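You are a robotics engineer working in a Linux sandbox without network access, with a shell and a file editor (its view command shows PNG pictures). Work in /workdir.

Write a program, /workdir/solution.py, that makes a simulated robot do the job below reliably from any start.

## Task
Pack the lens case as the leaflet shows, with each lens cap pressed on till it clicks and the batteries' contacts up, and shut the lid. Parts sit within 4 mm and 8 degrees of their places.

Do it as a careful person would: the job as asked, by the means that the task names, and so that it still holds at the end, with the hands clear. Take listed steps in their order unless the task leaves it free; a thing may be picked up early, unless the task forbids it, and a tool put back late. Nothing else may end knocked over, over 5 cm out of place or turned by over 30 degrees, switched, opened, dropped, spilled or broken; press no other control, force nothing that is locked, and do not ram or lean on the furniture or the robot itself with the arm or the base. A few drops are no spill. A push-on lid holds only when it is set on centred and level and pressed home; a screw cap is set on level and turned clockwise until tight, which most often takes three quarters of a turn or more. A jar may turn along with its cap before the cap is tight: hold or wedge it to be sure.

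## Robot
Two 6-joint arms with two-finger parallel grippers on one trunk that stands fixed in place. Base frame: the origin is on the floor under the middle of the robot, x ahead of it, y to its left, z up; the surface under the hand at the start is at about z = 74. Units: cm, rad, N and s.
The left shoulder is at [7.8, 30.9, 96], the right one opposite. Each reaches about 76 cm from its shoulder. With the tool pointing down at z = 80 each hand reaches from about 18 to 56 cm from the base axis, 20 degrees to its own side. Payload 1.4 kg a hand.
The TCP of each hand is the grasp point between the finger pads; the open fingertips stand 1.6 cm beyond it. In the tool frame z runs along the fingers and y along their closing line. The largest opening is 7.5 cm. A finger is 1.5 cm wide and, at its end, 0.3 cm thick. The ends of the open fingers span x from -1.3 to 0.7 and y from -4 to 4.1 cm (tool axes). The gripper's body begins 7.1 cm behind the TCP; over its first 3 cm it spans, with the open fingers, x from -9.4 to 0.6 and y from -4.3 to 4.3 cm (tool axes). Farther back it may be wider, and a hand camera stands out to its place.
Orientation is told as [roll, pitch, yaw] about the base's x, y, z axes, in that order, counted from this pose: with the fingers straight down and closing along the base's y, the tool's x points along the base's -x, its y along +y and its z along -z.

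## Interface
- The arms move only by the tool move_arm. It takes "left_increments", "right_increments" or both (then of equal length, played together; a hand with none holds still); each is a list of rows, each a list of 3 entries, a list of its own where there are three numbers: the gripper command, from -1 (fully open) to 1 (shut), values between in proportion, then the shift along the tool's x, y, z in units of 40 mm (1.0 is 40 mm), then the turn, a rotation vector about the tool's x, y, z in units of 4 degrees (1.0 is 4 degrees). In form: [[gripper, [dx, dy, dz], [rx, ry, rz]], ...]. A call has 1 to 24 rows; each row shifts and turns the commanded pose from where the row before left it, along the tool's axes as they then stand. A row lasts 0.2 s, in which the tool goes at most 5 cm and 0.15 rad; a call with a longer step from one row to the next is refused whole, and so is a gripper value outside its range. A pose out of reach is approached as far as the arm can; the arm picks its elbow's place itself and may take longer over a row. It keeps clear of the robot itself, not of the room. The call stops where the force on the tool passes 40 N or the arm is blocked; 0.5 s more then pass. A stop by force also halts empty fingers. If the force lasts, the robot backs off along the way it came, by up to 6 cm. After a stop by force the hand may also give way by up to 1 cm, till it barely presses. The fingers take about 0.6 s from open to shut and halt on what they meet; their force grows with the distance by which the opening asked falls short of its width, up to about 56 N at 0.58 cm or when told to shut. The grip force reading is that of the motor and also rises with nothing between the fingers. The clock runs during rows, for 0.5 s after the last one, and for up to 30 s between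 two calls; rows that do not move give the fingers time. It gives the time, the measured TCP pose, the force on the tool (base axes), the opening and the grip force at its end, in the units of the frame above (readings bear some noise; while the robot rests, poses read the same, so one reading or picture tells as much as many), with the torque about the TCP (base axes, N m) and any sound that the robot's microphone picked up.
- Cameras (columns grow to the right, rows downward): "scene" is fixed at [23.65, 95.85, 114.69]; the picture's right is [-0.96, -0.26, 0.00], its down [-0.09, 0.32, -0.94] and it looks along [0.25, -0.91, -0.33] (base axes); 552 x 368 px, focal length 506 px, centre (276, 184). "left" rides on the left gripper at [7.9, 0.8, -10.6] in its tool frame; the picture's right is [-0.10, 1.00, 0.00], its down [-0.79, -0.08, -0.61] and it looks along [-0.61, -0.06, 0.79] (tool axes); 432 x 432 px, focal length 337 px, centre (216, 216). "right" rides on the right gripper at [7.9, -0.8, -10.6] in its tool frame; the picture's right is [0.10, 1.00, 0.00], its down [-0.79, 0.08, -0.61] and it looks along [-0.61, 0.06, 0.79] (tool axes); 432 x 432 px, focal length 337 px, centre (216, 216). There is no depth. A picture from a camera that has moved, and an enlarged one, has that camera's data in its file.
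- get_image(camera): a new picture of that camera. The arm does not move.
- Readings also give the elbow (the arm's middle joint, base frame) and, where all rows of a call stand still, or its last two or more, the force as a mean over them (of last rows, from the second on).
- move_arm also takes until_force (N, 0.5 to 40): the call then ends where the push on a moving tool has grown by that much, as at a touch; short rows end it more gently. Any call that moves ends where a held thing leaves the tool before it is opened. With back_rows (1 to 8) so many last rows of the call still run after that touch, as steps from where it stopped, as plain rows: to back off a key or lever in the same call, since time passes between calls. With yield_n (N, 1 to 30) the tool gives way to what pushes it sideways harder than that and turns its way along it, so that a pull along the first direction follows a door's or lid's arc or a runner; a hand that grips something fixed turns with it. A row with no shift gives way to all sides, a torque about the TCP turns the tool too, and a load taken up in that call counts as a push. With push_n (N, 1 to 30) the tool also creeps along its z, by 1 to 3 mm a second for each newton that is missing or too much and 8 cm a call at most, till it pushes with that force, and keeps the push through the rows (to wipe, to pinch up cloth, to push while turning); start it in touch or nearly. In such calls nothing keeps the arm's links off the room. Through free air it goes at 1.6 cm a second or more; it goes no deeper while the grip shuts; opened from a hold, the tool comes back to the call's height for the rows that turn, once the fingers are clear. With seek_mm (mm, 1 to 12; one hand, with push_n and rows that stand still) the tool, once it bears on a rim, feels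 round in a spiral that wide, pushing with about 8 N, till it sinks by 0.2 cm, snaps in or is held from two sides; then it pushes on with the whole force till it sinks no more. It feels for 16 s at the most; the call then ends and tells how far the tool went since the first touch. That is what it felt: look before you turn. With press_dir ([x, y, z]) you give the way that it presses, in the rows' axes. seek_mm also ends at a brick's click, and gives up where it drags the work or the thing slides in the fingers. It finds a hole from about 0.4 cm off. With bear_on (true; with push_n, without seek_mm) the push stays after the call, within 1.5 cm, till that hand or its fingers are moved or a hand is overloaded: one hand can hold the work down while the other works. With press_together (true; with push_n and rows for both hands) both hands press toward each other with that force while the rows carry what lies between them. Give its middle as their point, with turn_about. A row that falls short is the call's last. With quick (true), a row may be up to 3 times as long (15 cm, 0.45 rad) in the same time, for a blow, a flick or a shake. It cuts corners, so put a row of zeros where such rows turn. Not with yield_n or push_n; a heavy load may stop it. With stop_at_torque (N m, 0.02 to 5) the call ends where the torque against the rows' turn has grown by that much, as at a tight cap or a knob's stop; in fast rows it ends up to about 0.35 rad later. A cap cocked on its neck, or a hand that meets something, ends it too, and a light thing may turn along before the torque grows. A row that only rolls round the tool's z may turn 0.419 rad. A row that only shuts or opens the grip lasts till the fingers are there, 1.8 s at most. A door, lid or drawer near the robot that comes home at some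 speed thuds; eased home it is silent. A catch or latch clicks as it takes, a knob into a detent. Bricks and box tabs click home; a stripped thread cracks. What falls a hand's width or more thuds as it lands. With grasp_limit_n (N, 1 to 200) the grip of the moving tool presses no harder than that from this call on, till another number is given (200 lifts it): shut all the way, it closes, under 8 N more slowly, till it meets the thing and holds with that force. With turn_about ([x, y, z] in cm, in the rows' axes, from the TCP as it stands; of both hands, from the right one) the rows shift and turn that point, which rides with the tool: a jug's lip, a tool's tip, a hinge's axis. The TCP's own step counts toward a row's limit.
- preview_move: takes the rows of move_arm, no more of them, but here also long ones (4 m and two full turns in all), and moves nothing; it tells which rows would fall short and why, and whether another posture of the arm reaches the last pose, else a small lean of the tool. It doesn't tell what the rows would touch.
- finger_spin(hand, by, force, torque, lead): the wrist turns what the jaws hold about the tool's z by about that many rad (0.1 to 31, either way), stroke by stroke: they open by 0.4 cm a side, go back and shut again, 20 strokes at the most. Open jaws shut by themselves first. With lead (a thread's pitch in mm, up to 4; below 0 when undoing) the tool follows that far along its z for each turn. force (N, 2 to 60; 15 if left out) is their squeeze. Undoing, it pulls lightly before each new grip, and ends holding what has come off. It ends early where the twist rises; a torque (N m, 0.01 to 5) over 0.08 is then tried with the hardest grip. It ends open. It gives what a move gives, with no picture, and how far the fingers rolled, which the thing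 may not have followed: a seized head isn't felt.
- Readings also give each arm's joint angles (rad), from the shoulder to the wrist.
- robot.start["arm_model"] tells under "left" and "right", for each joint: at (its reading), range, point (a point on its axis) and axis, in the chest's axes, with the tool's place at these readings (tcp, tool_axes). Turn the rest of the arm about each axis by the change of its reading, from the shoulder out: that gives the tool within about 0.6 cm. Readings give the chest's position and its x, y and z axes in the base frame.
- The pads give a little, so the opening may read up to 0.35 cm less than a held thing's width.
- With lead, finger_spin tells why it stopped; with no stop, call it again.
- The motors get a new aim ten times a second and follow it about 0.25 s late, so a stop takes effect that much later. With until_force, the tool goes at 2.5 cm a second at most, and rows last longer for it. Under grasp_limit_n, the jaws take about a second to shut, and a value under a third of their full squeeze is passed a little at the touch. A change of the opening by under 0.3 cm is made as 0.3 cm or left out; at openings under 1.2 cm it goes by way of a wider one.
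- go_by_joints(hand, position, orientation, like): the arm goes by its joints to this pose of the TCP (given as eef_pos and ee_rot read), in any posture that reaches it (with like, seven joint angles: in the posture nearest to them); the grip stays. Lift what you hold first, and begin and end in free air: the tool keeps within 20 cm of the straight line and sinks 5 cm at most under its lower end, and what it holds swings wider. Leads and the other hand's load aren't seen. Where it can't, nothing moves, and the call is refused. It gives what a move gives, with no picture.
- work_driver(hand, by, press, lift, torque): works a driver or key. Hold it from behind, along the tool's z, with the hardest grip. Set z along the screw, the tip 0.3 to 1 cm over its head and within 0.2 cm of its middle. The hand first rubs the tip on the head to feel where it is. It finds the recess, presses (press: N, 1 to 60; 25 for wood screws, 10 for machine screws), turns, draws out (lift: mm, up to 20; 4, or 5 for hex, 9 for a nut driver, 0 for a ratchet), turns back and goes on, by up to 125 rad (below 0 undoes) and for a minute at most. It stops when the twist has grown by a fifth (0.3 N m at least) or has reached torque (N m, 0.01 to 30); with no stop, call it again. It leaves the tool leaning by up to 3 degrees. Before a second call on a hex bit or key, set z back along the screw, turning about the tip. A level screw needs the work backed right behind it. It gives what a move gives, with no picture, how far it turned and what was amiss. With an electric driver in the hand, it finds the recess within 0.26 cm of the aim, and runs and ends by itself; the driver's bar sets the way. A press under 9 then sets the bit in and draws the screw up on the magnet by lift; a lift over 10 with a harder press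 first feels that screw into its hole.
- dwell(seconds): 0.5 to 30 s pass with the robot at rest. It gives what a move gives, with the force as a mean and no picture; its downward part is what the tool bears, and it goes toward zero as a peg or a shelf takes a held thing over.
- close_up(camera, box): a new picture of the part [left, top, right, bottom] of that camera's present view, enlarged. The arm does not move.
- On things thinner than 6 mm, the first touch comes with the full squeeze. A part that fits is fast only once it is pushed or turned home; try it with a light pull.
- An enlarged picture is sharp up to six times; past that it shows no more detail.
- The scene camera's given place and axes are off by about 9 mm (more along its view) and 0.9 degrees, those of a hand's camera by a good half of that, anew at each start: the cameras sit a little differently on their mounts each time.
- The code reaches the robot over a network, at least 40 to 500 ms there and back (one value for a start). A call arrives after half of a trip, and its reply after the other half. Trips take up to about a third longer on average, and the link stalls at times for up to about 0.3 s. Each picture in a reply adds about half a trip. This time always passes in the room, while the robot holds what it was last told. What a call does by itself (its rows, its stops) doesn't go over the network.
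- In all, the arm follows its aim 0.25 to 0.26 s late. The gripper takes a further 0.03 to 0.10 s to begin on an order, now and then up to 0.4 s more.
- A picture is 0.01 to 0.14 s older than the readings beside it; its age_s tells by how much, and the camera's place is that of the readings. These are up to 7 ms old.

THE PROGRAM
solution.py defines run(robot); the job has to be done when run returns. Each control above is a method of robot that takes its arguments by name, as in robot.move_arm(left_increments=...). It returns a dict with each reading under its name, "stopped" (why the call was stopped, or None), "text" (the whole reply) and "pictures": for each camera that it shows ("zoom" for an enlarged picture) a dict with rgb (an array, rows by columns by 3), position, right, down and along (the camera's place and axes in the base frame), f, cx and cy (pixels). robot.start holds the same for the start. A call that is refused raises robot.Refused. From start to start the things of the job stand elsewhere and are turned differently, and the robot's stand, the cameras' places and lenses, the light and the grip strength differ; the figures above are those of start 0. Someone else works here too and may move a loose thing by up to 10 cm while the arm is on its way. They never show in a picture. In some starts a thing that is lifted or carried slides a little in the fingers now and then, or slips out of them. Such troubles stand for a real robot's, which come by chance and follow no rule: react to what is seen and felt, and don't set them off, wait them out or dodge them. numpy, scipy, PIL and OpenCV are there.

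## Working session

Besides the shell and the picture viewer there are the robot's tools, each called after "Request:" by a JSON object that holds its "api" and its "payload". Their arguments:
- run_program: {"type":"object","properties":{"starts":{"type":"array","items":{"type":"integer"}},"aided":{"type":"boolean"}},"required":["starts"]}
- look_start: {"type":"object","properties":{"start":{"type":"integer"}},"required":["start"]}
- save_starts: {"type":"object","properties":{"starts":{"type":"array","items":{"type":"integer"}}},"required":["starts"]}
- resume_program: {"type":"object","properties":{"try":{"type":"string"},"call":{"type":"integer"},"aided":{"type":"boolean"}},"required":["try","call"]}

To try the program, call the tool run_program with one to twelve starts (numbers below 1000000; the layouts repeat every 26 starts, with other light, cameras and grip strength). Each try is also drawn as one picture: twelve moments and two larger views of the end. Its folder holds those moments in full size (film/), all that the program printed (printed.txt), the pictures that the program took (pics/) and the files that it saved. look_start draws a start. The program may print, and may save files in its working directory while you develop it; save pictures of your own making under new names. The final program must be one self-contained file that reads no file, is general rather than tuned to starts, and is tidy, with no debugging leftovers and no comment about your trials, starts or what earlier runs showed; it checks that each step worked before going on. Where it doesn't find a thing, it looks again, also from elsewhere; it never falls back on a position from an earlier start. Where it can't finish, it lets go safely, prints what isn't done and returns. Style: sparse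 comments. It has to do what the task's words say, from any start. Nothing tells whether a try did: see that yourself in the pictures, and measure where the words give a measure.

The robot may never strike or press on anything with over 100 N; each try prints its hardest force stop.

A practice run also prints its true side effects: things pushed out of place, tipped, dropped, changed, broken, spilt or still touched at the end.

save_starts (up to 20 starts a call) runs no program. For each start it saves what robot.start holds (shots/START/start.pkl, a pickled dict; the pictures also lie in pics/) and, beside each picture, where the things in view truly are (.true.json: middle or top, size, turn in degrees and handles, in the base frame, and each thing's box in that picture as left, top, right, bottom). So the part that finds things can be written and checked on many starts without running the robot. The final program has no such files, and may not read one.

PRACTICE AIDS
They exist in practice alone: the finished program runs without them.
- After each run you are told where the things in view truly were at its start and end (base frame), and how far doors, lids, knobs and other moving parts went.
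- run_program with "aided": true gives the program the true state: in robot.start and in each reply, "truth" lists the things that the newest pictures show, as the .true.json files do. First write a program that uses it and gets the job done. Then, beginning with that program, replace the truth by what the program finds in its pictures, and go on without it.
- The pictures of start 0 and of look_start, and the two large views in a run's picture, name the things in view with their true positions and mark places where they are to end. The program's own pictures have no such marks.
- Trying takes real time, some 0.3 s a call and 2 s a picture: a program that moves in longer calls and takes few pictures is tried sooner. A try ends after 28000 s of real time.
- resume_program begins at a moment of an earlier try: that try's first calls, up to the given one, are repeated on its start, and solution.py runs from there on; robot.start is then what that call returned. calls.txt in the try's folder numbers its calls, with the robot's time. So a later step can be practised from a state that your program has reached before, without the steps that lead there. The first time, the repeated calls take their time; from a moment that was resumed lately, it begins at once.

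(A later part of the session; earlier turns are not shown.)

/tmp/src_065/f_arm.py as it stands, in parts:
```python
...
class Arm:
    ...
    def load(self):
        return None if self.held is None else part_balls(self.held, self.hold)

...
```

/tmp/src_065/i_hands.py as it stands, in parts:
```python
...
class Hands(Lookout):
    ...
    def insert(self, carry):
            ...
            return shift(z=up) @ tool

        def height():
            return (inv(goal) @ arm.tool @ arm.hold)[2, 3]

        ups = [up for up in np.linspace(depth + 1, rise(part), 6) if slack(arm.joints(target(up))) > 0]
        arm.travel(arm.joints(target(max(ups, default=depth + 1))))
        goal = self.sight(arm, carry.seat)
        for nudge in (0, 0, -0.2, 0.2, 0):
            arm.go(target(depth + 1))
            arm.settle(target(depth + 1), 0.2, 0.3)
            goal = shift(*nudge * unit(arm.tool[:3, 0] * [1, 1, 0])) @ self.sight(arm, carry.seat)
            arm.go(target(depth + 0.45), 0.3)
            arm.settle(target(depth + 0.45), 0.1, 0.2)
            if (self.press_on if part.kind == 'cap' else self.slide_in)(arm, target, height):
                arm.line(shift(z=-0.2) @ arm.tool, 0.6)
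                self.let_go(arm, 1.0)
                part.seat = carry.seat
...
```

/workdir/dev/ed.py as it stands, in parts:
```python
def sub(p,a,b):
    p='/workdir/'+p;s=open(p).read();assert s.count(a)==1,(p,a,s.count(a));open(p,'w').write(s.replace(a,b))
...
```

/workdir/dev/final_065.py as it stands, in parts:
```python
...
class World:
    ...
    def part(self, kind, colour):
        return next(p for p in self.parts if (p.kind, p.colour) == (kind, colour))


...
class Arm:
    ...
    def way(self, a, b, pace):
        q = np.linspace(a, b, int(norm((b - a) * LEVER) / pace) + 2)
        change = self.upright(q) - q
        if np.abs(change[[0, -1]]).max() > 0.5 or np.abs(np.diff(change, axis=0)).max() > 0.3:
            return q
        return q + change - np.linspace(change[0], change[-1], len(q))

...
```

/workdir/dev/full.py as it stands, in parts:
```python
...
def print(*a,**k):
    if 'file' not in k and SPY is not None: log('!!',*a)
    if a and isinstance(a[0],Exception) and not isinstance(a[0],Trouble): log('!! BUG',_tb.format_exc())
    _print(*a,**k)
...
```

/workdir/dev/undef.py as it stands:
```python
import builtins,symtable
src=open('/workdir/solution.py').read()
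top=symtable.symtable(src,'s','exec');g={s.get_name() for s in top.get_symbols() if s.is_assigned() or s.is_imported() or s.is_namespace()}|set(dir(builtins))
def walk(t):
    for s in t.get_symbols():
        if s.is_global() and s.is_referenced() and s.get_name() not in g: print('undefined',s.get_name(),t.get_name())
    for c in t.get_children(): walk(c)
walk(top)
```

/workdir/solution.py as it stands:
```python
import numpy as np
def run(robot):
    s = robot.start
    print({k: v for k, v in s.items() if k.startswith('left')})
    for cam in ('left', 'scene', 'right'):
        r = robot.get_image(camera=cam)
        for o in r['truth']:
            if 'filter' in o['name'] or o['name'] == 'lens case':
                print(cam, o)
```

Request:
{"api": "resume_program", "payload": {"try": "065_start166", "call": 677, "aided": true}}

```text
start 166: the program ran to its end; ended at 1656 s after 3 calls; force stops 0; side effects: filter blue is still touched; picture: runs/066_start166/film.png
truly, at the start (base frame, cm): lens case middle [47.5, -6.5, 75.9], turned -111.0 degrees; red-ringed lens middle [37.9, 22.0, 76.4], turned 53.0 degrees; yellow-ringed lens middle [35.9, 31.5, 76.6], turned -160.0 degrees; green-ringed lens middle [49.7, 20.5, 76.7], turned -100.0 degrees; white-ringed lens middle [46.7, 32.4, 76.9], turned 99.0 degrees; orange filter middle [58.3, 25.0, 77.1], turned -90.0 degrees; blue filter middle [58.4, 33.4, 77.1], turned -90.0 degrees; grey filter middle [58.4, 29.2, 77.1], turned -90.0 degrees; camera battery middle [69.5, -32.7, 76.6], turned 135.0 degrees; camera battery middle [46.6, -40.6, 76.6], turned 150.0 degrees; red lens cap middle [53.1, -33.3, 74.7], turned -143.0 degrees; green lens cap middle [37.7, -36.0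, 74.7], turned 151.0 degrees; white lens cap middle [67.3, 3.2, 74.7], turned 136.0 degrees; lens case lid middle [62.3, -12.2, 85.5], turned to 108.0 degrees (shut 0.0, open 108.0); filter rack middle [58.4, 29.2, 75.0], turned -90.0 degrees
truly, at the end (base frame, cm): lens case middle [43.9, -8.5, 75.9], turned -110.0 degrees; red-ringed lens middle [52.7, -0.3, 77.2], turned 52.0 degrees; yellow-ringed lens middle [50.3, -7.1, 77.4], turned -162.0 degrees; green-ringed lens middle [47.6, -14.1, 77.5], turned -119.0 degrees; white-ringed lens middle [45.1, -20.9, 77.7], turned 61.0 degrees; orange filter middle [58.3, 25.0, 77.1], turned -90.0 degrees; blue filter middle [44.6, -0.9, 79.9], turned -110.0 degrees; grey filter middle [42.8, -4.5, 77.3], turned -110.0 degrees; camera battery middle [69.5, -32.7, 76.6], turned 135.0 degrees; camera battery middle [46.6, -40.6, 76.6], turned 150.0 degrees; red lens cap middle [52.7, -0.3, 79.2], turned -90.0 degrees; yellow lens cap middle [50.3, -7.1, 79.6], turned -85.0 degrees; green lens cap middle [47.6, -14.1, 79.9], turned -157.0 degrees; white lens cap middle [45.1, -20.9, 80.2], turned -155.0 degrees; lens case lid middle [58.8, -14.0, 85.5], turned to 108.0 degrees (shut 0.0, open 108.0); filter rack middle [58.4, 29.2, 75.0], turned -90.0 degrees
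truly, parts that move: lens case lid turns from 0 (shut) to 108 (open) degrees: 108 at the start, 61 to 108 on the way, 108 at the end
_eef_pos': [44.25, -0.65, 83.1], 'left_ee_rot': [-0.002, -0.297, -0.339], 'left_ft_force': [-0.4, -0.1, 4.9], 'left_mean force': [-0.82, 0.56, 5.08], 'left_ft_torque': [-0.03, -0.11, -0.03], 'left_gripper_width': 0.7, 'left_finger_force': 36.3, 'left_joint angles': [0.679, 0.85, 0.0, 1.201, 0.808, 1.667, 0.326], 'left_elbow': [23.0, 16.3, 113.39], "left joints allow a turn about the tool's z of": [2.443, -1.745]}
left {'name': 'lens case', 'centre': [43.9, -8.5, 75.9], 'size': [31.0, 20.0, 3.8], 'yaw': -110.0, 'tilt': 0, 'foot_top_z': [74.0, 77.8]}
left {'name': 'orange filter', 'centre': [58.3, 25.0, 77.1], 'size': [0.8, 5.0, 5.0], 'yaw': -90.0, 'tilt': 0, 'foot_top_z': [74.6, 79.6]}
left {'name': 'blue filter', 'centre': [44.6, -0.9, 79.9], 'size': [0.8, 5.0, 5.0], 'yaw': -110.0, 'tilt': 4, 'foot_top_z': [77.3, 82.6]}
left {'name': 'grey filter', 'centre': [42.8, -4.5, 77.3], 'size': [0.8, 5.0, 5.0], 'yaw': -110.0, 'tilt': 0, 'foot_top_z': [74.8, 79.8]}
left {'name': 'filter rack', 'centre': [58.4, 29.2, 75.0], 'size': [13.0, 7.2, 2.0], 'yaw': -90.0, 'tilt': 0, 'foot_top_z': [74.0, 76.0]}
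scene {'name': 'lens case', 'centre': [43.9, -8.5, 75.9], 'size': [31.0, 20.0, 3.8], 'yaw': -110.0, 'tilt': 0, 'foot_top_z': [74.0, 77.8]}
scene {'name': 'orange filter', 'centre': [58.3, 25.0, 77.1], 'size': [0.8, 5.0, 5.0], 'yaw': -90.0, 'tilt': 0, 'foot_top_z': [74.6, 79.6]}
scene {'name': 'blue filter', 'centre': [44.6, -0.9, 79.9], 'size': [0.8, 5.0, 5.0], 'yaw': -110.0, 'tilt': 4, 'foot_top_z': [77.3, 82.6]}
scene {'name': 'grey filter', 'centre': [42.8, -4.5, 77.3], 'size': [0.8, 5.0, 5.0], 'yaw': -110.0, 'tilt': 0, 'foot_top_z': [74.8, 79.8]}
scene {'name': 'filter rack', 'centre': [58.4, 29.2, 75.0], 'size': [13.0, 7.2, 2.0], 'yaw': -90.0, 'tilt': 0, 'foot_top_z': [74.0, 76.0]}
right {'name': 'lens case', 'centre': [43.9, -8.5, 75.9], 'size': [31.0, 20.0, 3.8], 'yaw': -110.0, 'tilt': 0, 'foot_top_z': [74.0, 77.8]}
right {'name': 'orange filter', 'centre': [58.3, 25.0, 77.1], 'size': [0.8, 5.0, 5.0], 'yaw': -90.0, 'tilt': 0, 'foot_top_z': [74.6, 79.6]}
right {'name': 'blue filter', 'centre': [44.6, -0.9, 79.9], 'size': [0.8, 5.0, 5.0], 'yaw': -110.0, 'tilt': 4, 'foot_top_z': [77.3, 82.6]}
right {'name': 'grey filter', 'centre': [42.8, -4.5, 77.3], 'size': [0.8, 5.0, 5.0], 'yaw': -110.0, 'tilt': 0, 'foot_top_z': [74.8, 79.8]}
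right {'name': 'filter rack', 'centre': [58.4, 29.2, 75.0], 'size': [13.0, 7.2, 2.0], 'yaw': -90.0, 'tilt': 0, 'foot_top_z': [74.0, 76.0]}
```

```bash
cd /workdir; cp dev/final_065.py solution.py
```

```text
(no output)
```

```bash
cd /workdir/dev; python - <<'EOF'
from ed import *
sub('src/i_hands.py','''        for nudge in (0, 0, -0.2, 0.2, 0):
''','''        # The camera tells least well how far ahead of it the part is, so further tries are shifted that way.
        for nudge in (0, 0, -0.2, 0.2, 0) if part.kind == 'cap' else (0, 0, -0.3, 0.3, -0.6, 0.6):
''')
EOF
cd ..; python dev/build.py; python dev/undef.py; diff dev/final_065.py solution.py; sed -n 1,25p solution.py; grep -n "#" solution.py | cut -c1-170; grep -n "print(" solution.py
```

```text
2599 lines
2072c2072,2073
<         for nudge in (0, 0, -0.2, 0.2, 0):
---
>         # The camera tells least well how far ahead of it the part is, so further tries are shifted that way.
>         for nudge in (0, 0, -0.2, 0.2, 0) if part.kind == 'cap' else (0, 0, -0.3, 0.3, -0.6, 0.6):
"""Packs the lens case: lenses, caps, filters, batteries, then shuts the lid. Units: cm, rad, N."""
import copy
import heapq
import itertools
from collections import namedtuple
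from contextlib import suppress

import cv2
import numpy as np
from scipy.spatial.transform import Rotation

cv2.setNumThreads(1)
DEG = np.pi / 180
TABLE = 74.0
EX, EY, EZ = np.eye(3)
RANDOM = np.random.default_rng(0)


# Rigid transforms, as 4 x 4 matrices with any leading axes.

def shift(x=0.0, y=0.0, z=0.0):
    x, y, z = np.broadcast_arrays(x, y, z)
    T = np.zeros(x.shape + (4, 4)) + np.eye(4)
    T[..., 0, 3], T[..., 1, 3], T[..., 2, 3] = x, y, z
    return T
19:# Rigid transforms, as 4 x 4 matrices with any leading axes.
102:# Arm kinematics. side is +1 for the left arm and -1 for the right one.
103:# Joints: heading, shoulder, elbow, wrist pitch, wrist side, roll.
108:# Near the arm's full stretch the joints' friction reads as a large force.
167:# Pictures, and models made of edge points that are matched against them.
394:# The things of the job. A part's frame is at the middle of its foot, the case's at the middle of its foam's top,
395:# with x along the hinge and y toward it.
696:# What is known of the table and of the arms' own errors.
777:        # How far the case may have gone since it was last seen.
936:        # A narrow gap tells a thing's sharp edges from the soft ones of a patch of light.
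949:            # Against sunlit table a pale part's outline steps the other way.
1013:        # Poses in which the part could lie still on a level surface come first.
1040:                # With all attitudes to choose from, a battery's plain outline would fit any shadow.
1102:        # The distance is taken more from what was known than from the size in the picture.
1157:# The arms' shape as balls (x, y, z, radius), and paths that keep it clear of things.
1483:# Finding things.
1731:        # The white cap has to fit best, since a patch of sunlight can pass for it.
1740:# Choosing grips. A grip is the tool's pose in the part's frame; grips are tabled by yaw and by tilt of the hand.
1831:        # A hand that gives way sideways when it presses down would drag the cap off centre.
1844:    # A part that has given trouble is tried with other grips.
1857:# Swinging the lid: the open fingers straddle its edge and ride along with it.
1917:# Sliding the case: the shut fingers stand in an empty pocket and pull. It trails like a sledge.
1945:    # Leaning fingers get no purchase in a battery's narrow pocket.
1967:# Taking things and putting them down.
1978:        # What was found in the same place again may merely show badly from here.
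2000:            # Only a lens that was taken by its wider ring is worth another try, a little higher.
2003:        # The closing fingers centre the part and square it up.
2072:        # The camera tells least well how far ahead of it the part is, so further tries are shifted that way.
2159:        # The drag ends early where no one pose of the hand would serve all the way.
2187:            # Fingers that lean against the way would ride out of the pocket unless they bear down.
2243:# Deciding what to do next.
2288:                # A part lying one way round is the same as one lying the other way on the reversed spot.
2535:            # What can't be reached may have been wrongly seen.
2512:                print(trouble)
2596:        print(trouble)
2599:    print('Not done: ' + ', '.join(packer.undone()) if packer.undone() else 'The case is packed and shut.')
```

```bash
cd /workdir; cp solution.py dev/final_067.py
```

```text
(no output)
```

Request:
{"api": "run_program", "payload": {"starts": [166,170,171,172,173,174,175,176,177,178,179,180]}}

```text
start 166: the program ran to its end; ended at 1749 s after 752 calls; force stops 0; side effects: none; picture: runs/067_start166/film.png
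truly, at the start (base frame, cm): lens case middle [47.5, -6.5, 75.9], turned -111.0 degrees; red-ringed lens middle [37.9, 22.0, 76.4], turned 53.0 degrees; yellow-ringed lens middle [35.9, 31.5, 76.6], turned -160.0 degrees; green-ringed lens middle [49.7, 20.5, 76.7], turned -100.0 degrees; white-ringed lens middle [46.7, 32.4, 76.9], turned 99.0 degrees; orange filter middle [58.3, 25.0, 77.1], turned -90.0 degrees; blue filter middle [58.4, 33.4, 77.1], turned -90.0 degrees; grey filter middle [58.4, 29.2, 77.1], turned -90.0 degrees; camera battery middle [69.5, -32.7, 76.6], turned 135.0 degrees; camera battery middle [46.6, -40.6, 76.6], turned 150.0 degrees; red lens cap middle [53.1, -33.3, 74.7], turned -143.0 degrees; green lens cap middle [37.7, -36.0, 74.7], turned 151.0 degrees; white lens cap middle [67.3, 3.2, 74.7], turned 136.0 degrees; lens case lid middle [62.3, -12.2, 85.5], turned to 108.0 degrees (shut 0.0, open 108.0); filter rack middle [58.4, 29.2, 75.0], turned -90.0 degrees
truly, at the end (base frame, cm): lens case middle [43.4, -12.1, 75.9], turned -102.0 degrees; red-ringed lens middle [51.0, -2.7, 77.2], turned -9.0 degrees; yellow-ringed lens middle [49.5, -9.8, 77.4], turned -153.0 degrees; green-ringed lens middle [48.0, -17.0, 77.5], turned -111.0 degrees; white-ringed lens middle [46.4, -24.2, 77.7], turned 69.0 degrees; orange filter middle [43.3, -0.4, 77.3], turned -102.0 degrees; blue filter middle [42.6, -4.2, 77.3], turned -102.0 degrees; grey filter middle [41.8, -8.2, 77.3], turned -102.0 degrees; camera battery middle [38.6, -21.7, 77.4], turned 78.0 degrees; red lens cap middle [51.0, -2.7, 79.2], turned -82.0 degrees; yellow lens cap middle [49.5, -9.8, 79.6], turned 117.0 degrees; green lens cap middle [48.0, -17.0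, 79.9], turned -149.0 degrees; white lens cap middle [46.4, -24.2, 80.2], turned 122.0 degrees
truly, parts that move: lens case lid turns from 0 (shut) to 108 (open) degrees: 108 at the start, -0 to 108 on the way, -0 at the end
the red lens has slipped out
the next step is out of reach
The case is packed and shut.

start 170: the program ran to its end; ended at 764 s after 414 calls; force stops 0; side effects: none; picture: runs/067_start170/film.png
truly, at the start (base frame, cm): lens case middle [34.0, 4.1, 75.9], turned -51.0 degrees; red-ringed lens middle [25.9, 27.8, 76.4], turned -177.0 degrees; yellow-ringed lens middle [32.1, 49.8, 76.6], turned -94.0 degrees; green-ringed lens middle [38.3, 37.0, 76.7], turned 173.0 degrees; white-ringed lens middle [29.0, 42.0, 76.9], turned 99.0 degrees; orange filter middle [48.0, 31.3, 77.1], turned -86.0 degrees; blue filter middle [47.3, 39.7, 77.1], turned -86.0 degrees; grey filter middle [47.7, 35.5, 77.1], turned -86.0 degrees; camera battery middle [30.7, -19.8, 76.6], turned -146.0 degrees; camera battery middle [54.7, -23.1, 76.6], turned -32.0 degrees; red lens cap middle [46.8, -31.5, 74.7], turned 135.0 degrees; yellow lens cap middle [34.4, -28.8, 74.7], turned -26.0 degrees; green lens cap middle [25.9, -28.9, 74.7], turned -87.0 degrees; white lens cap middle [61.1, -2.6, 74.7], turned 122.0 degrees; lens case lid middle [46.3, 14.1, 85.5], turned to 108.0 degrees (shut 0.0, open 108.0); filter rack middle [47.7, 35.5, 75.0], turned -86.0 degrees
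truly, at the end (base frame, cm): lens case middle [33.9, 4.1, 75.9], turned -51.0 degrees; camera battery middle [38.4, -5.7, 77.4], turned -51.0 degrees; filter rack middle [47.7, 35.5, 75.0], turned -86.0 degrees
truly, parts that move: lens case lid turns from 0 (shut) to 108 (open) degrees: 108 at the start, -0 to 108 on the way, -0 at the end
the white lens is not where it was thought to be
The case is packed and shut.

start 171: the program ran to its end; ended at 785 s after 419 calls; force stops 0; side effects: none; picture: runs/067_start171/film.png
truly, at the start (base frame, cm): lens case middle [45.9, -0.2, 75.9], turned -34.0 degrees; red-ringed lens middle [43.3, 24.3, 76.4], turned -71.0 degrees; yellow-ringed lens middle [32.2, 31.9, 76.6], turned -169.0 degrees; green-ringed lens middle [34.2, 22.9, 76.7], turned 111.0 degrees; white-ringed lens middle [48.7, 42.3, 76.9], turned 171.0 degrees; orange filter middle [53.9, 26.1, 77.1], turned -81.0 degrees; blue filter middle [52.5, 34.4, 77.1], turned -81.0 degrees; grey filter middle [53.2, 30.2, 77.1], turned -81.0 degrees; camera battery middle [42.2, -21.0, 76.6], turned 6.0 degrees; camera battery middle [30.1, -24.2, 76.6], turned 28.0 degrees; red lens cap middle [50.6, -33.8, 74.7], turned 57.0 degrees; yellow lens cap middle [60.6, -28.7, 74.7], turned 50.0 degrees; green lens cap middle [35.7, -33.3, 74.7], turned 114.0 degrees; white lens cap middle [49.5, -25.4, 74.7], turned -72.0 degrees; filter rack middle [53.2, 30.2, 75.0], turned -81.0 degrees
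truly, at the end (base frame, cm): lens case middle [45.9, -0.2, 75.9], turned -34.0 degrees; camera battery middle [52.9, -8.2, 77.4], turned 146.0 degrees
truly, parts that move: lens case lid turns from 0 (shut) to 108 (open) degrees: 108 at the start, -0 to 108 on the way, -0 at the end
The case is packed and shut.

start 172: the program ran to its end; ended at 783 s after 429 calls; force stops 0; side effects: none; picture: runs/067_start172/film.png
truly, at the start (base frame, cm): lens case middle [38.8, -2.3, 75.9], turned -104.0 degrees; red-ringed lens middle [27.8, 24.4, 76.4], turned 178.0 degrees; yellow-ringed lens middle [35.0, 34.2, 76.6], turned -160.0 degrees; green-ringed lens middle [25.9, 35.7, 76.7], turned 19.0 degrees; white-ringed lens middle [39.0, 20.0, 76.9], turned 9.0 degrees; orange filter middle [43.6, 27.4, 77.1], turned -92.0 degrees; blue filter middle [43.9, 35.8, 77.1], turned -92.0 degrees; grey filter middle [43.8, 31.6, 77.1], turned -92.0 degrees; camera battery middle [35.6, -24.8, 76.6], turned -180.0 degrees; camera battery middle [61.6, -28.3, 76.6], turned 155.0 degrees; red lens cap middle [68.6, -30.8, 74.7], turned -11.0 degrees; yellow lens cap middle [54.6, -30.7, 74.7], turned 176.0 degrees; green lens cap middle [29.3, -41.4, 74.7], turned -11.0 degrees; white lens cap middle [26.0, -28.7, 74.7], turned -28.0 degrees; lens case lid middle [54.2, -6.2, 85.5], turned to 108.0 degrees (shut 0.0, open 108.0); filter rack middle [43.8, 31.6, 75.0], turned -92.0 degrees
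truly, at the end (base frame, cm): lens case middle [38.8, -2.3, 75.9], turned -104.0 degrees; red-ringed lens middle [46.7, 6.7, 77.2], turned 129.0 degrees; green-ringed lens middle [43.2, -7.4, 77.5], turned -154.0 degrees; white-ringed lens middle [41.5, -14.5, 77.7], turned -24.0 degrees; orange filter middle [39.1, 9.4, 77.3], turned -104.0 degrees; blue filter middle [38.2, 5.6, 77.3], turned -104.0 degrees; grey filter middle [37.3, 1.6, 77.3], turned -105.0 degrees; camera battery middle [35.2, -5.0, 77.4], turned -104.0 degrees; red lens cap middle [46.7, 6.7, 79.2], turned 30.0 degrees; yellow lens cap middle [45.0, -0.3, 79.6], turned -127.0 degrees; green lens cap middle [43.2, -7.4, 79.9], turned 100.0 degrees; white lens cap middle [41.5, -14.5, 80.2], turned 103.0 degrees
truly, parts that move: lens case lid turns from 0 (shut) to 108 (open) degrees: 108 at the start, -0 to 108 on the way, -0 at the end
the red cap is not where it was thought to be
The case is packed and shut.

start 173: the program ran to its end; ended at 1042 s after 513 calls; force stops 0; side effects: none; picture: runs/067_start173/film.png
truly, at the start (base frame, cm): lens case middle [47.9, 6.6, 75.9], turned 13.0 degrees; red-ringed lens middle [52.5, 51.3, 76.4], turned 87.0 degrees; yellow-ringed lens middle [32.0, 38.6, 76.6], turned 73.0 degrees; green-ringed lens middle [42.3, 24.0, 76.7], turned -1.0 degrees; white-ringed lens middle [48.6, 41.7, 76.9], turned 18.0 degrees; orange filter middle [58.6, 30.0, 77.1], turned -81.0 degrees; blue filter middle [57.3, 38.3, 77.1], turned -81.0 degrees; grey filter middle [58.0, 34.1, 77.1], turned -81.0 degrees; camera battery middle [55.3, -16.4, 76.6], turned -127.0 degrees; camera battery middle [48.9, -13.0, 76.6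], turned -147.0 degrees; red lens cap middle [56.0, -27.4, 74.7], turned -2.0 degrees; yellow lens cap middle [39.9, -13.6, 74.7], turned -59.0 degrees; green lens cap middle [45.4, -26.4, 74.7], turned -27.0 degrees; white lens cap middle [33.5, -23.3, 74.7], turned -110.0 degrees; lens case lid middle [44.4, 22.1, 85.5], turned to 108.0 degrees (shut 0.0, open 108.0); filter rack middle [58.0, 34.1, 75.0], turned -81.0 degrees
truly, at the end (base frame, cm): lens case middle [44.4, 5.3, 75.9], turned 15.0 degrees; red-ringed lens middle [32.7, 7.9, 77.2], turned 48.0 degrees; yellow-ringed lens middle [39.7, 9.8, 77.4], turned 34.0 degrees; orange filter middle [33.9, -0.1, 77.3], turned -165.0 degrees; blue filter middle [37.7, 1.0, 77.3], turned -165.0 degrees; grey filter middle [41.7, 2.1, 77.3], turned -165.0 degrees; camera battery middle [55.1, 5.4, 77.4], turned -165.0 degrees; camera battery middle [48.4, 3.7, 77.4], turned -165.0 degrees; red lens cap middle [32.7, 7.9, 79.2], turned -24.0 degrees; yellow lens cap middle [39.7, 9.8, 79.6], turned -62.0 degrees
truly, parts that move: lens case lid turns from 0 (shut) to 108 (open) degrees: 108 at the start, -0 to 108 on the way, -0 at the end
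The case is packed and shut.

start 174: the program ran to its end; ended at 953 s after 478 calls; force stops 0; side effects: none; picture: runs/067_start174/film.png
truly, at the start (base frame, cm): lens case middle [44.7, -8.2, 75.9], turned 180.0 degrees; red-ringed lens middle [38.6, 24.4, 76.4], turned -122.0 degrees; yellow-ringed lens middle [41.8, 13.1, 76.6], turned -30.0 degrees; green-ringed lens middle [67.9, -0.6, 76.7], turned 40.0 degrees; white-ringed lens middle [53.8, 29.4, 76.9], turned -4.0 degrees; blue filter middle [55.1, 22.7, 77.1], turned -86.0 degrees; camera battery middle [29.0, -25.8, 76.6], turned -120.0 degrees; camera battery middle [55.7, -26.8, 76.6], turned -121.0 degrees; red lens cap middle [32.3, -37.6, 74.7], turned 64.0 degrees; yellow lens cap middle [65.9, -48.7, 74.7], turned 176.0 degrees; green lens cap middle [48.2, -40.2, 74.7], turned -167.0 degrees; white lens cap middle [64.5, -33.2, 74.7], turned -80.0 degrees; lens case lid middle [44.7, -24.0, 85.5], turned to 108.0 degrees (shut 0.0, open 108.0); filter rack middle [55.4, 18.5, 75.0], turned -86.0 degrees
truly, at the end (base frame, cm): lens case middle [44.7, -8.2, 75.9], turned 180.0 degrees; red-ringed lens middle [55.4, -13.8, 77.2], turned -175.0 degrees; orange filter middle [56.3, -5.6, 77.3], turned 0.0 degrees; blue filter middle [52.3, -5.6, 77.3], turned 0.0 degrees; camera battery middle [41.3, -5.3, 77.4], turned 0.0 degrees; red lens cap middle [55.4, -13.8, 79.2], turned 81.0 degrees
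truly, parts that move: lens case lid turns from 0 (shut) to 108 (open) degrees: 108 at the start, -0 to 108 on the way, -0 at the end
The case is packed and shut.

start 175: the program ran to its end; ended at 858 s after 471 calls; force stops 0; side effects: none; picture: runs/067_start175/film.png
truly, at the start (base frame, cm): lens case middle [39.1, -1.7, 75.9], turned -96.0 degrees; red-ringed lens middle [40.5, 24.0, 76.4], turned -159.0 degrees; yellow-ringed lens middle [32.1, 24.3, 76.6], turned 109.0 degrees; green-ringed lens middle [48.8, 27.5, 76.7], turned -178.0 degrees; white-ringed lens middle [58.4, 38.4, 76.9], turned -144.0 degrees; orange filter middle [57.6, 21.8, 77.1], turned -97.0 degrees; blue filter middle [58.6, 30.1, 77.1], turned -97.0 degrees; grey filter middle [58.1, 26.0, 77.1], turned -97.0 degrees; camera battery middle [36.0, -22.4, 76.6], turned 58.0 degrees; camera battery middle [38.8, -31.6, 76.6], turned -41.0 degrees; yellow lens cap middle [50.7, -27.0, 74.7], turned 14.0 degrees; green lens cap middle [36.2, -38.8, 74.7], turned -105.0 degrees; lens case lid middle [54.9, -3.5, 85.5], turned to 108.0 degrees (shut 0.0, open 108.0); filter rack middle [58.1, 26.0, 75.0], turned -97.0 degrees
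truly, at the end (base frame, cm): lens case middle [39.1, -1.8, 75.9], turned -96.0 degrees; red-ringed lens middle [45.7, 8.2, 77.2], turned 125.0 degrees; yellow-ringed lens middle [44.8, 1.0, 77.4], turned 48.0 degrees; green-ringed lens middle [44.1, -6.1, 77.5], turned 122.0 degrees; white-ringed lens middle [43.3, -13.4, 77.7], turned 155.0 degrees; orange filter middle [37.8, 10.0, 77.3], turned -96.0 degrees; blue filter middle [37.5, 6.0, 77.3], turned -96.0 degrees; grey filter middle [37.0, 2.1, 77.3], turned -96.0 degrees; camera battery middle [35.2, -11.6, 77.4], turned 84.0 degrees; red lens cap middle [45.7, 8.2, 79.2], turned -109.0 degrees; yellow lens cap middle [44.8, 1.0, 79.6], turned 98.0 degrees; green lens cap middle [44.1, -6.1, 79.9], turned 32.0 degrees; white lens cap middle [43.3, -13.4, 80.2], turned 121.0 degrees
truly, parts that move: lens case lid turns from 0 (shut) to 108 (open) degrees: 108 at the start, -0 to 108 on the way, -0 at the end
The case is packed and shut.

start 176: the program ran to its end; ended at 1155 s after 531 calls; force stops 0; side effects: none; picture: runs/067_start176/film.png
truly, at the start (base frame, cm): lens case middle [58.8, -6.1, 75.9], turned -17.0 degrees; red-ringed lens middle [42.6, 21.3, 76.4], turned 71.0 degrees; yellow-ringed lens middle [57.5, 42.1, 76.6], turned 55.0 degrees; green-ringed lens middle [35.4, 29.7, 76.7], turned 165.0 degrees; white-ringed lens middle [36.6, 40.4, 76.9], turned -1.0 degrees; orange filter middle [55.6, 21.0, 77.1], turned -93.0 degrees; blue filter middle [56.1, 29.4, 77.1], turned -93.0 degrees; grey filter middle [55.9, 25.2, 77.1], turned -93.0 degrees; camera battery middle [55.6, -30.9, 76.6], turned 13.0 degrees; camera battery middle [37.3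, -21.1, 76.6], turned 116.0 degrees; red lens cap middle [37.4, -28.8, 74.7], turned 12.0 degrees; yellow lens cap middle [60.4, -37.9, 74.7], turned 96.0 degrees; green lens cap middle [44.9, -37.9, 74.7], turned 117.0 degrees; white lens cap middle [45.9, -28.1, 74.7], turned 36.0 degrees; filter rack middle [55.9, 25.2, 75.0], turned -93.0 degrees; lens case lid middle [63.5, 9.0, 85.5], turned to 108.0 degrees (shut 0.0, open 108.0)
truly, at the end (base frame, cm): lens case middle [54.6, -5.5, 75.9], turned -14.0 degrees; camera battery middle [57.3, -8.9, 77.4], turned -14.0 degrees; camera battery middle [64.0, -10.8, 77.4], turned 165.0 degrees
truly, parts that move: lens case lid turns from 0 (shut) to 108 (open) degrees: 108 at the start, -0 to 108 on the way, -0 at the end
the white cap does not go in
The case is packed and shut.

start 177: the program ran to its end; ended at 1009 s after 498 calls; force stops 0; side effects: none; picture: runs/067_start177/film.png
truly, at the start (base frame, cm): lens case middle [46.0, 0.4, 75.9], turned -77.0 degrees; red-ringed lens middle [39.7, 25.0, 76.4], turned -169.0 degrees; yellow-ringed lens middle [27.2, 15.2, 76.6], turned 140.0 degrees; green-ringed lens middle [48.1, 32.1, 76.7], turned -166.0 degrees; white-ringed lens middle [32.0, 29.1, 76.9], turned -151.0 degrees; orange filter middle [57.4, 28.3, 77.1], turned -92.0 degrees; blue filter middle [57.7, 36.7, 77.1], turned -92.0 degrees; grey filter middle [57.6, 32.5, 77.1], turned -92.0 degrees; camera battery middle [32.4, -26.6, 76.6], turned 109.0 degrees; camera battery middle [30.9, -34.9, 76.6], turned 39.0 degrees; red lens cap middle [47.7, -29.3, 74.7], turned -60.0 degrees; yellow lens cap middle [56.7, -35.7, 74.7], turned -118.0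 degrees; green lens cap middle [39.0, -26.5, 74.7], turned 36.0 degrees; lens case lid middle [61.5, 3.9, 85.5], turned to 108.0 degrees (shut 0.0, open 108.0); filter rack middle [57.6, 32.5, 75.0], turned -92.0 degrees
truly, at the end (base frame, cm): lens case middle [42.5, 1.9, 75.9], turned -89.0 degrees; red-ringed lens middle [47.7, 12.7, 77.2], turned 120.0 degrees; white-ringed lens middle [48.2, -9.2, 77.7], turned -133.0 degrees; orange filter middle [57.4, 28.3, 77.1], turned -92.0 degrees; blue filter middle [57.7, 36.7, 77.1], turned -92.0 degrees; grey filter middle [57.6, 32.5, 77.1], turned -92.0 degrees; camera battery middle [32.4, -26.6, 76.6], turned 109.0 degrees; camera battery middle [30.9, -34.9, 76.6], turned 39.0 degrees; red lens cap middle [47.7, 12.7, 79.2], turned -42.0 degrees; yellow lens cap middle [47.9, 5.4, 79.6], turned -45.0 degrees; green lens cap middle [48.0, -1.9, 79.9], turned 163.0 degrees; white lens cap middle [74.7, -7.1, 74.7], turned 7.0 degrees
truly, parts that move: lens case lid turns from 0 (shut) to 108 (open) degrees: 108 at the start, 63.4 to 108 on the way, 108 at the end
the white cap is not where it was thought to be
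the next step is out of reach
the next step is out of reach
the next step is out of reach
the next step is out of reach
the next step is out of reach
the next step is out of reach
the next step is out of reach
Not done: pack the white cap, pack the orange filter, pack the blue filter, pack the grey filter, pack the battery, pack the battery, shut the lid

start 178: the program ran to its end; ended at 988 s after 546 calls; force stops 0; side effects: none; picture: runs/067_start178/film.png
truly, at the start (base frame, cm): lens case middle [38.1, 0.0, 75.9], turned -90.0 degrees; red-ringed lens middle [30.7, 25.0, 76.4], turned -84.0 degrees; yellow-ringed lens middle [50.8, 41.0, 76.6], turned 71.0 degrees; green-ringed lens middle [35.1, 42.8, 76.7], turned -130.0 degrees; white-ringed lens middle [30.1, 34.7, 76.9], turned -120.0 degrees; orange filter middle [47.4, 24.5, 77.1], turned -111.0 degrees; blue filter middle [50.4, 32.4, 77.1], turned -111.0 degrees; grey filter middle [48.9, 28.5, 77.1], turned -111.0 degrees; camera battery middle [58.7, -30.3, 76.6], turned 54.0 degrees; camera battery middle [46.2, -25.8, 76.6], turned -128.0 degrees; red lens cap middle [27.2, -23.6, 74.7], turned -163.0 degrees; yellow lens cap middle [53.9, -21.9, 74.7], turned 44.0 degrees; green lens cap middle [35.4, -23.4, 74.7], turned 60.0 degrees; white lens cap middle [56.2, 1.3, 74.7], turned -64.0 degrees; lens case lid middle [54.0, -0.1, 85.5], turned to 108.0 degrees (shut 0.0, open 108.0); filter rack middle [48.9, 28.5, 75.0], turned -111.0 degrees
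truly, at the end (base frame, cm): lens case middle [35.2, 1.1, 75.9], turned -85.0 degrees; red-ringed lens middle [39.7, 12.2, 77.2], turned -149.0 degrees; yellow-ringed lens middle [40.3, 4.9, 77.4], turned -36.0 degrees; orange filter middle [31.7, 12.4, 77.3], turned 95.0 degrees; blue filter middle [31.9, 8.3, 77.3], turned -84.0 degrees; grey filter middle [32.3, 4.4, 77.3], turned -84.0 degrees; camera battery middle [32.8, -2.6, 77.4], turned 95.0 degrees; red lens cap middle [39.7, 12.2, 79.2], turned 4.0 degrees; yellow lens cap middle [40.3, 4.9, 79.6], turned 121.0 degrees; filter rack middle [48.9, 28.5, 75.0], turned -111.0 degrees
truly, parts that move: lens case lid turns from 0 (shut) to 108 (open) degrees: 108 at the start, -0 to 108 on the way, -0 at the end
the green lens has slipped out
The case is packed and shut.

start 179: the program ran to its end; ended at 1225 s after 655 calls; force stops 0; side effects: none; picture: runs/067_start179/film.png
truly, at the start (base frame, cm): lens case middle [65.5, 4.4, 75.9], turned 82.0 degrees; red-ringed lens middle [31.4, 30.2, 76.4], turned 152.0 degrees; yellow-ringed lens middle [46.1, 46.0, 76.6], turned -173.0 degrees; green-ringed lens middle [42.8, 23.1, 76.7], turned 34.0 degrees; white-ringed lens middle [26.7, 19.3, 76.9], turned 121.0 degrees; orange filter middle [52.2, 27.2, 77.1], turned -118.0 degrees; blue filter middle [56.1, 34.6, 77.1], turned -118.0 degrees; grey filter middle [54.2, 30.9, 77.1], turned -118.0 degrees; camera battery middle [42.8, -26.8, 76.6], turned -68.0 degrees; camera battery middle [63.1, -17.9, 76.6], turned 79.0 degrees; yellow lens cap middle [44.7, 6.9, 74.7], turned 88.0 degrees; green lens cap middle [36.4, -16.7, 74.7], turned 141.0 degrees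; white lens cap middle [52.6, -21.1, 74.7], turned 60.0 degrees; lens case lid middle [49.7, 6.5, 85.5], turned to 108.0 degrees (shut 0.0, open 108.0); filter rack middle [54.2, 30.9, 75.0], turned -118.0 degrees
truly, at the end (base frame, cm): lens case middle [54.3, 5.9, 75.9], turned 107.0 degrees; yellow-ringed lens middle [50.1, 0.9, 77.4], turned 114.0 degrees; grey filter middle [57.8, 3.2, 77.3], turned 107.0 degrees; camera battery middle [54.0, 16.4, 77.4], turned -73.0 degrees; camera battery middle [56.0, 10.0, 77.4], turned 107.0 degrees
truly, parts that move: lens case lid turns from 0 (shut) to 108 (open) degrees: 108 at the start, -0 to 108 on the way, -0 at the end
the red lens has slipped out
The case is packed and shut.

start 180: the program ran to its end; ended at 1000 s after 498 calls; force stops 0; side effects: none; picture: runs/067_start180/film.png
truly, at the start (base frame, cm): lens case middle [35.9, -2.4, 75.9], turned -84.0 degrees; red-ringed lens middle [34.4, 40.3, 76.4], turned -127.0 degrees; yellow-ringed lens middle [29.7, 32.0, 76.6], turned 171.0 degrees; green-ringed lens middle [44.1, 46.6, 76.7], turned 139.0 degrees; white-ringed lens middle [25.1, 21.3, 76.9], turned -176.0 degrees; orange filter middle [50.5, 21.1, 77.1], turned -69.0 degrees; blue filter middle [47.5, 28.9, 77.1], turned -69.0 degrees; grey filter middle [49.0, 25.0, 77.1], turned -69.0 degrees; camera battery middle [45.7, -33.9, 76.6], turned 131.0 degrees; camera battery middle [39.7, -26.7, 76.6], turned -119.0 degrees; yellow lens cap middle [64.6, 7.1, 74.7], turned -84.0 degrees; green lens cap middle [36.4, -46.0, 74.7], turned -163.0 degrees; white lens cap middle [32.1, -38.4, 74.7], turned 38.0 degrees; lens case lid middle [51.7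, -0.8, 85.5], turned to 108.0 degrees (shut 0.0, open 108.0); filter rack middle [49.0, 25.0, 75.0], turned -69.0 degrees
truly, at the end (base frame, cm): lens case middle [34.3, -1.7, 75.9], turned -89.0 degrees; red-ringed lens middle [39.7, 8.9, 77.2], turned 125.0 degrees; yellow-ringed lens middle [39.7, 1.8, 77.4], turned 43.0 degrees; green-ringed lens middle [39.8, -5.5, 77.5], turned 50.0 degrees; white-ringed lens middle [39.9, -12.8, 77.7], turned 154.0 degrees; orange filter middle [31.8, 9.8, 77.3], turned -89.0 degrees; blue filter middle [31.7, 5.6, 77.3], turned -89.0 degrees; grey filter middle [31.7, 1.7, 77.3], turned -89.0 degrees; camera battery middle [31.6, -5.3, 77.4], turned -89.0 degrees; red lens cap middle [39.7, 8.9, 79.2], turned 102.0 degrees; yellow lens cap middle [39.7, 1.8, 79.6], turned -65.0 degrees; green lens cap middle [39.8, -5.5, 79.9], turned -54.0 degrees; white lens cap middle [39.9, -12.8, 80.2], turned 147.0 degrees
truly, parts that move: lens case lid turns from 0 (shut) to 108 (open) degrees: 108 at the start, -0 to 108 on the way, -0 at the end
the yellow lens is not where it was thought to be
The case is packed and shut.
```

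```bash
cd /workdir; python - <<'EOF'
import json,glob
D=json.load(open('dev/truth.json'))
print([t for t in D['21'] if 'white lens cap' in t['name']])
import cv2,numpy as np
d='runs/067_start177'
F=sorted(glob.glob(d+'/pics/*.png'),key=lambda f:int(f.split('/')[-1].split('_')[0]))
pc=[(int(l.split()[0]),float(l.split()[1])) for l in open(d+'/calls.txt') if 'get_image' in l or 'close_up' in l]
F=F[len(F)-len(pc):]
print(len(pc))
sel=[(f,c) for f,c in zip(F,pc)][24:72]
I=[]
for f,c in sel:
    im=cv2.resize((255*(cv2.imread(f)/255.)**.75).astype(np.uint8),(235,235),interpolation=cv2.INTER_AREA);cv2.putText(im,f'{c[0]} {c[1]:.0f}s',(4,228),0,0.55,(0,255,255),2);I.append(im)
I+=[I[0]*0]*(-len(I)%8)
cv2.imwrite('view/a.png',np.vstack([np.hstack(I[i:i+8]) for i in range(0,len(I),8)]))
EOF
grep -h "MOVE" runs/059_start99/log.txt | cut -c1-110 | head -12
```

```text
[{'name': 'white lens cap', 'centre': [66.8, -10.0, 74.7], 'size': [4.3, 4.3, 1.4], 'yaw': 9.0, 'tilt': 0, 'foot_top_z': [74.0, 75.4]}]
153
[89 182s] MOVE drag right [10.3 -4. ] [-0.92  0.38] 5 from [47.43  0.19] -78 to [44.85  1.57] -89
[100 210s] MOVE drag right [3.88 4.2 ] [-0.92  0.38] 9 from [53.15 -6.34] -70 to [45.   -2.53] -74
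[130 294s] MOVE drag right [ 3.5 -4. ] [-0.92  0.38] 7 from [48.41 -4.15] -71 to [42.84 -2.1 ] -82
[151 337s] MOVE lid right 60 1.0 [ 13.   -17.6    1.57   0.     0.    -0.6    0.58   1.57]
[161 367s] MOVE white cap right tilt 48 48 lean 0 0 cost 8.6 from [ 67.1  -10.29] err 0.44 aside [ 55.14 -24.4
[174 398s] MOVE white cap right tilt 48 48 lean 0 0 cost 8.6 from [ 66.83 -10.39] err 0.17 aside [ 42.38 -36.1
[186 423s] MOVE white cap right tilt 48 48 lean 0 0 cost 8.7 from [ 66.74 -10.37] err 0.08 aside [ 55.17 -25.6
[203 457s] MOVE lid right 108 1.0 [ 13.   -17.6    1.57   0.     0.    -0.6    0.58   1.57]
[214 486s] MOVE red lens left tilt 8 8 lean 0 0 cost 1.3 from [40.   24.67] err 0.48 SEAT
[238 529s] MOVE yellow lens left tilt 8 8 lean 0 0 cost 1.4 from [27.52 14.75] err 0.52 SEAT
[262 569s] MOVE green lens left tilt 24 24 lean 0 0 cost 1.8 from [48.47 31.78] err 0.58 SEAT
[286 614s] MOVE white lens left tilt 32 32 lean 0 0 cost 3.8 from [32.2  28.94] err 0.44 SEAT
```

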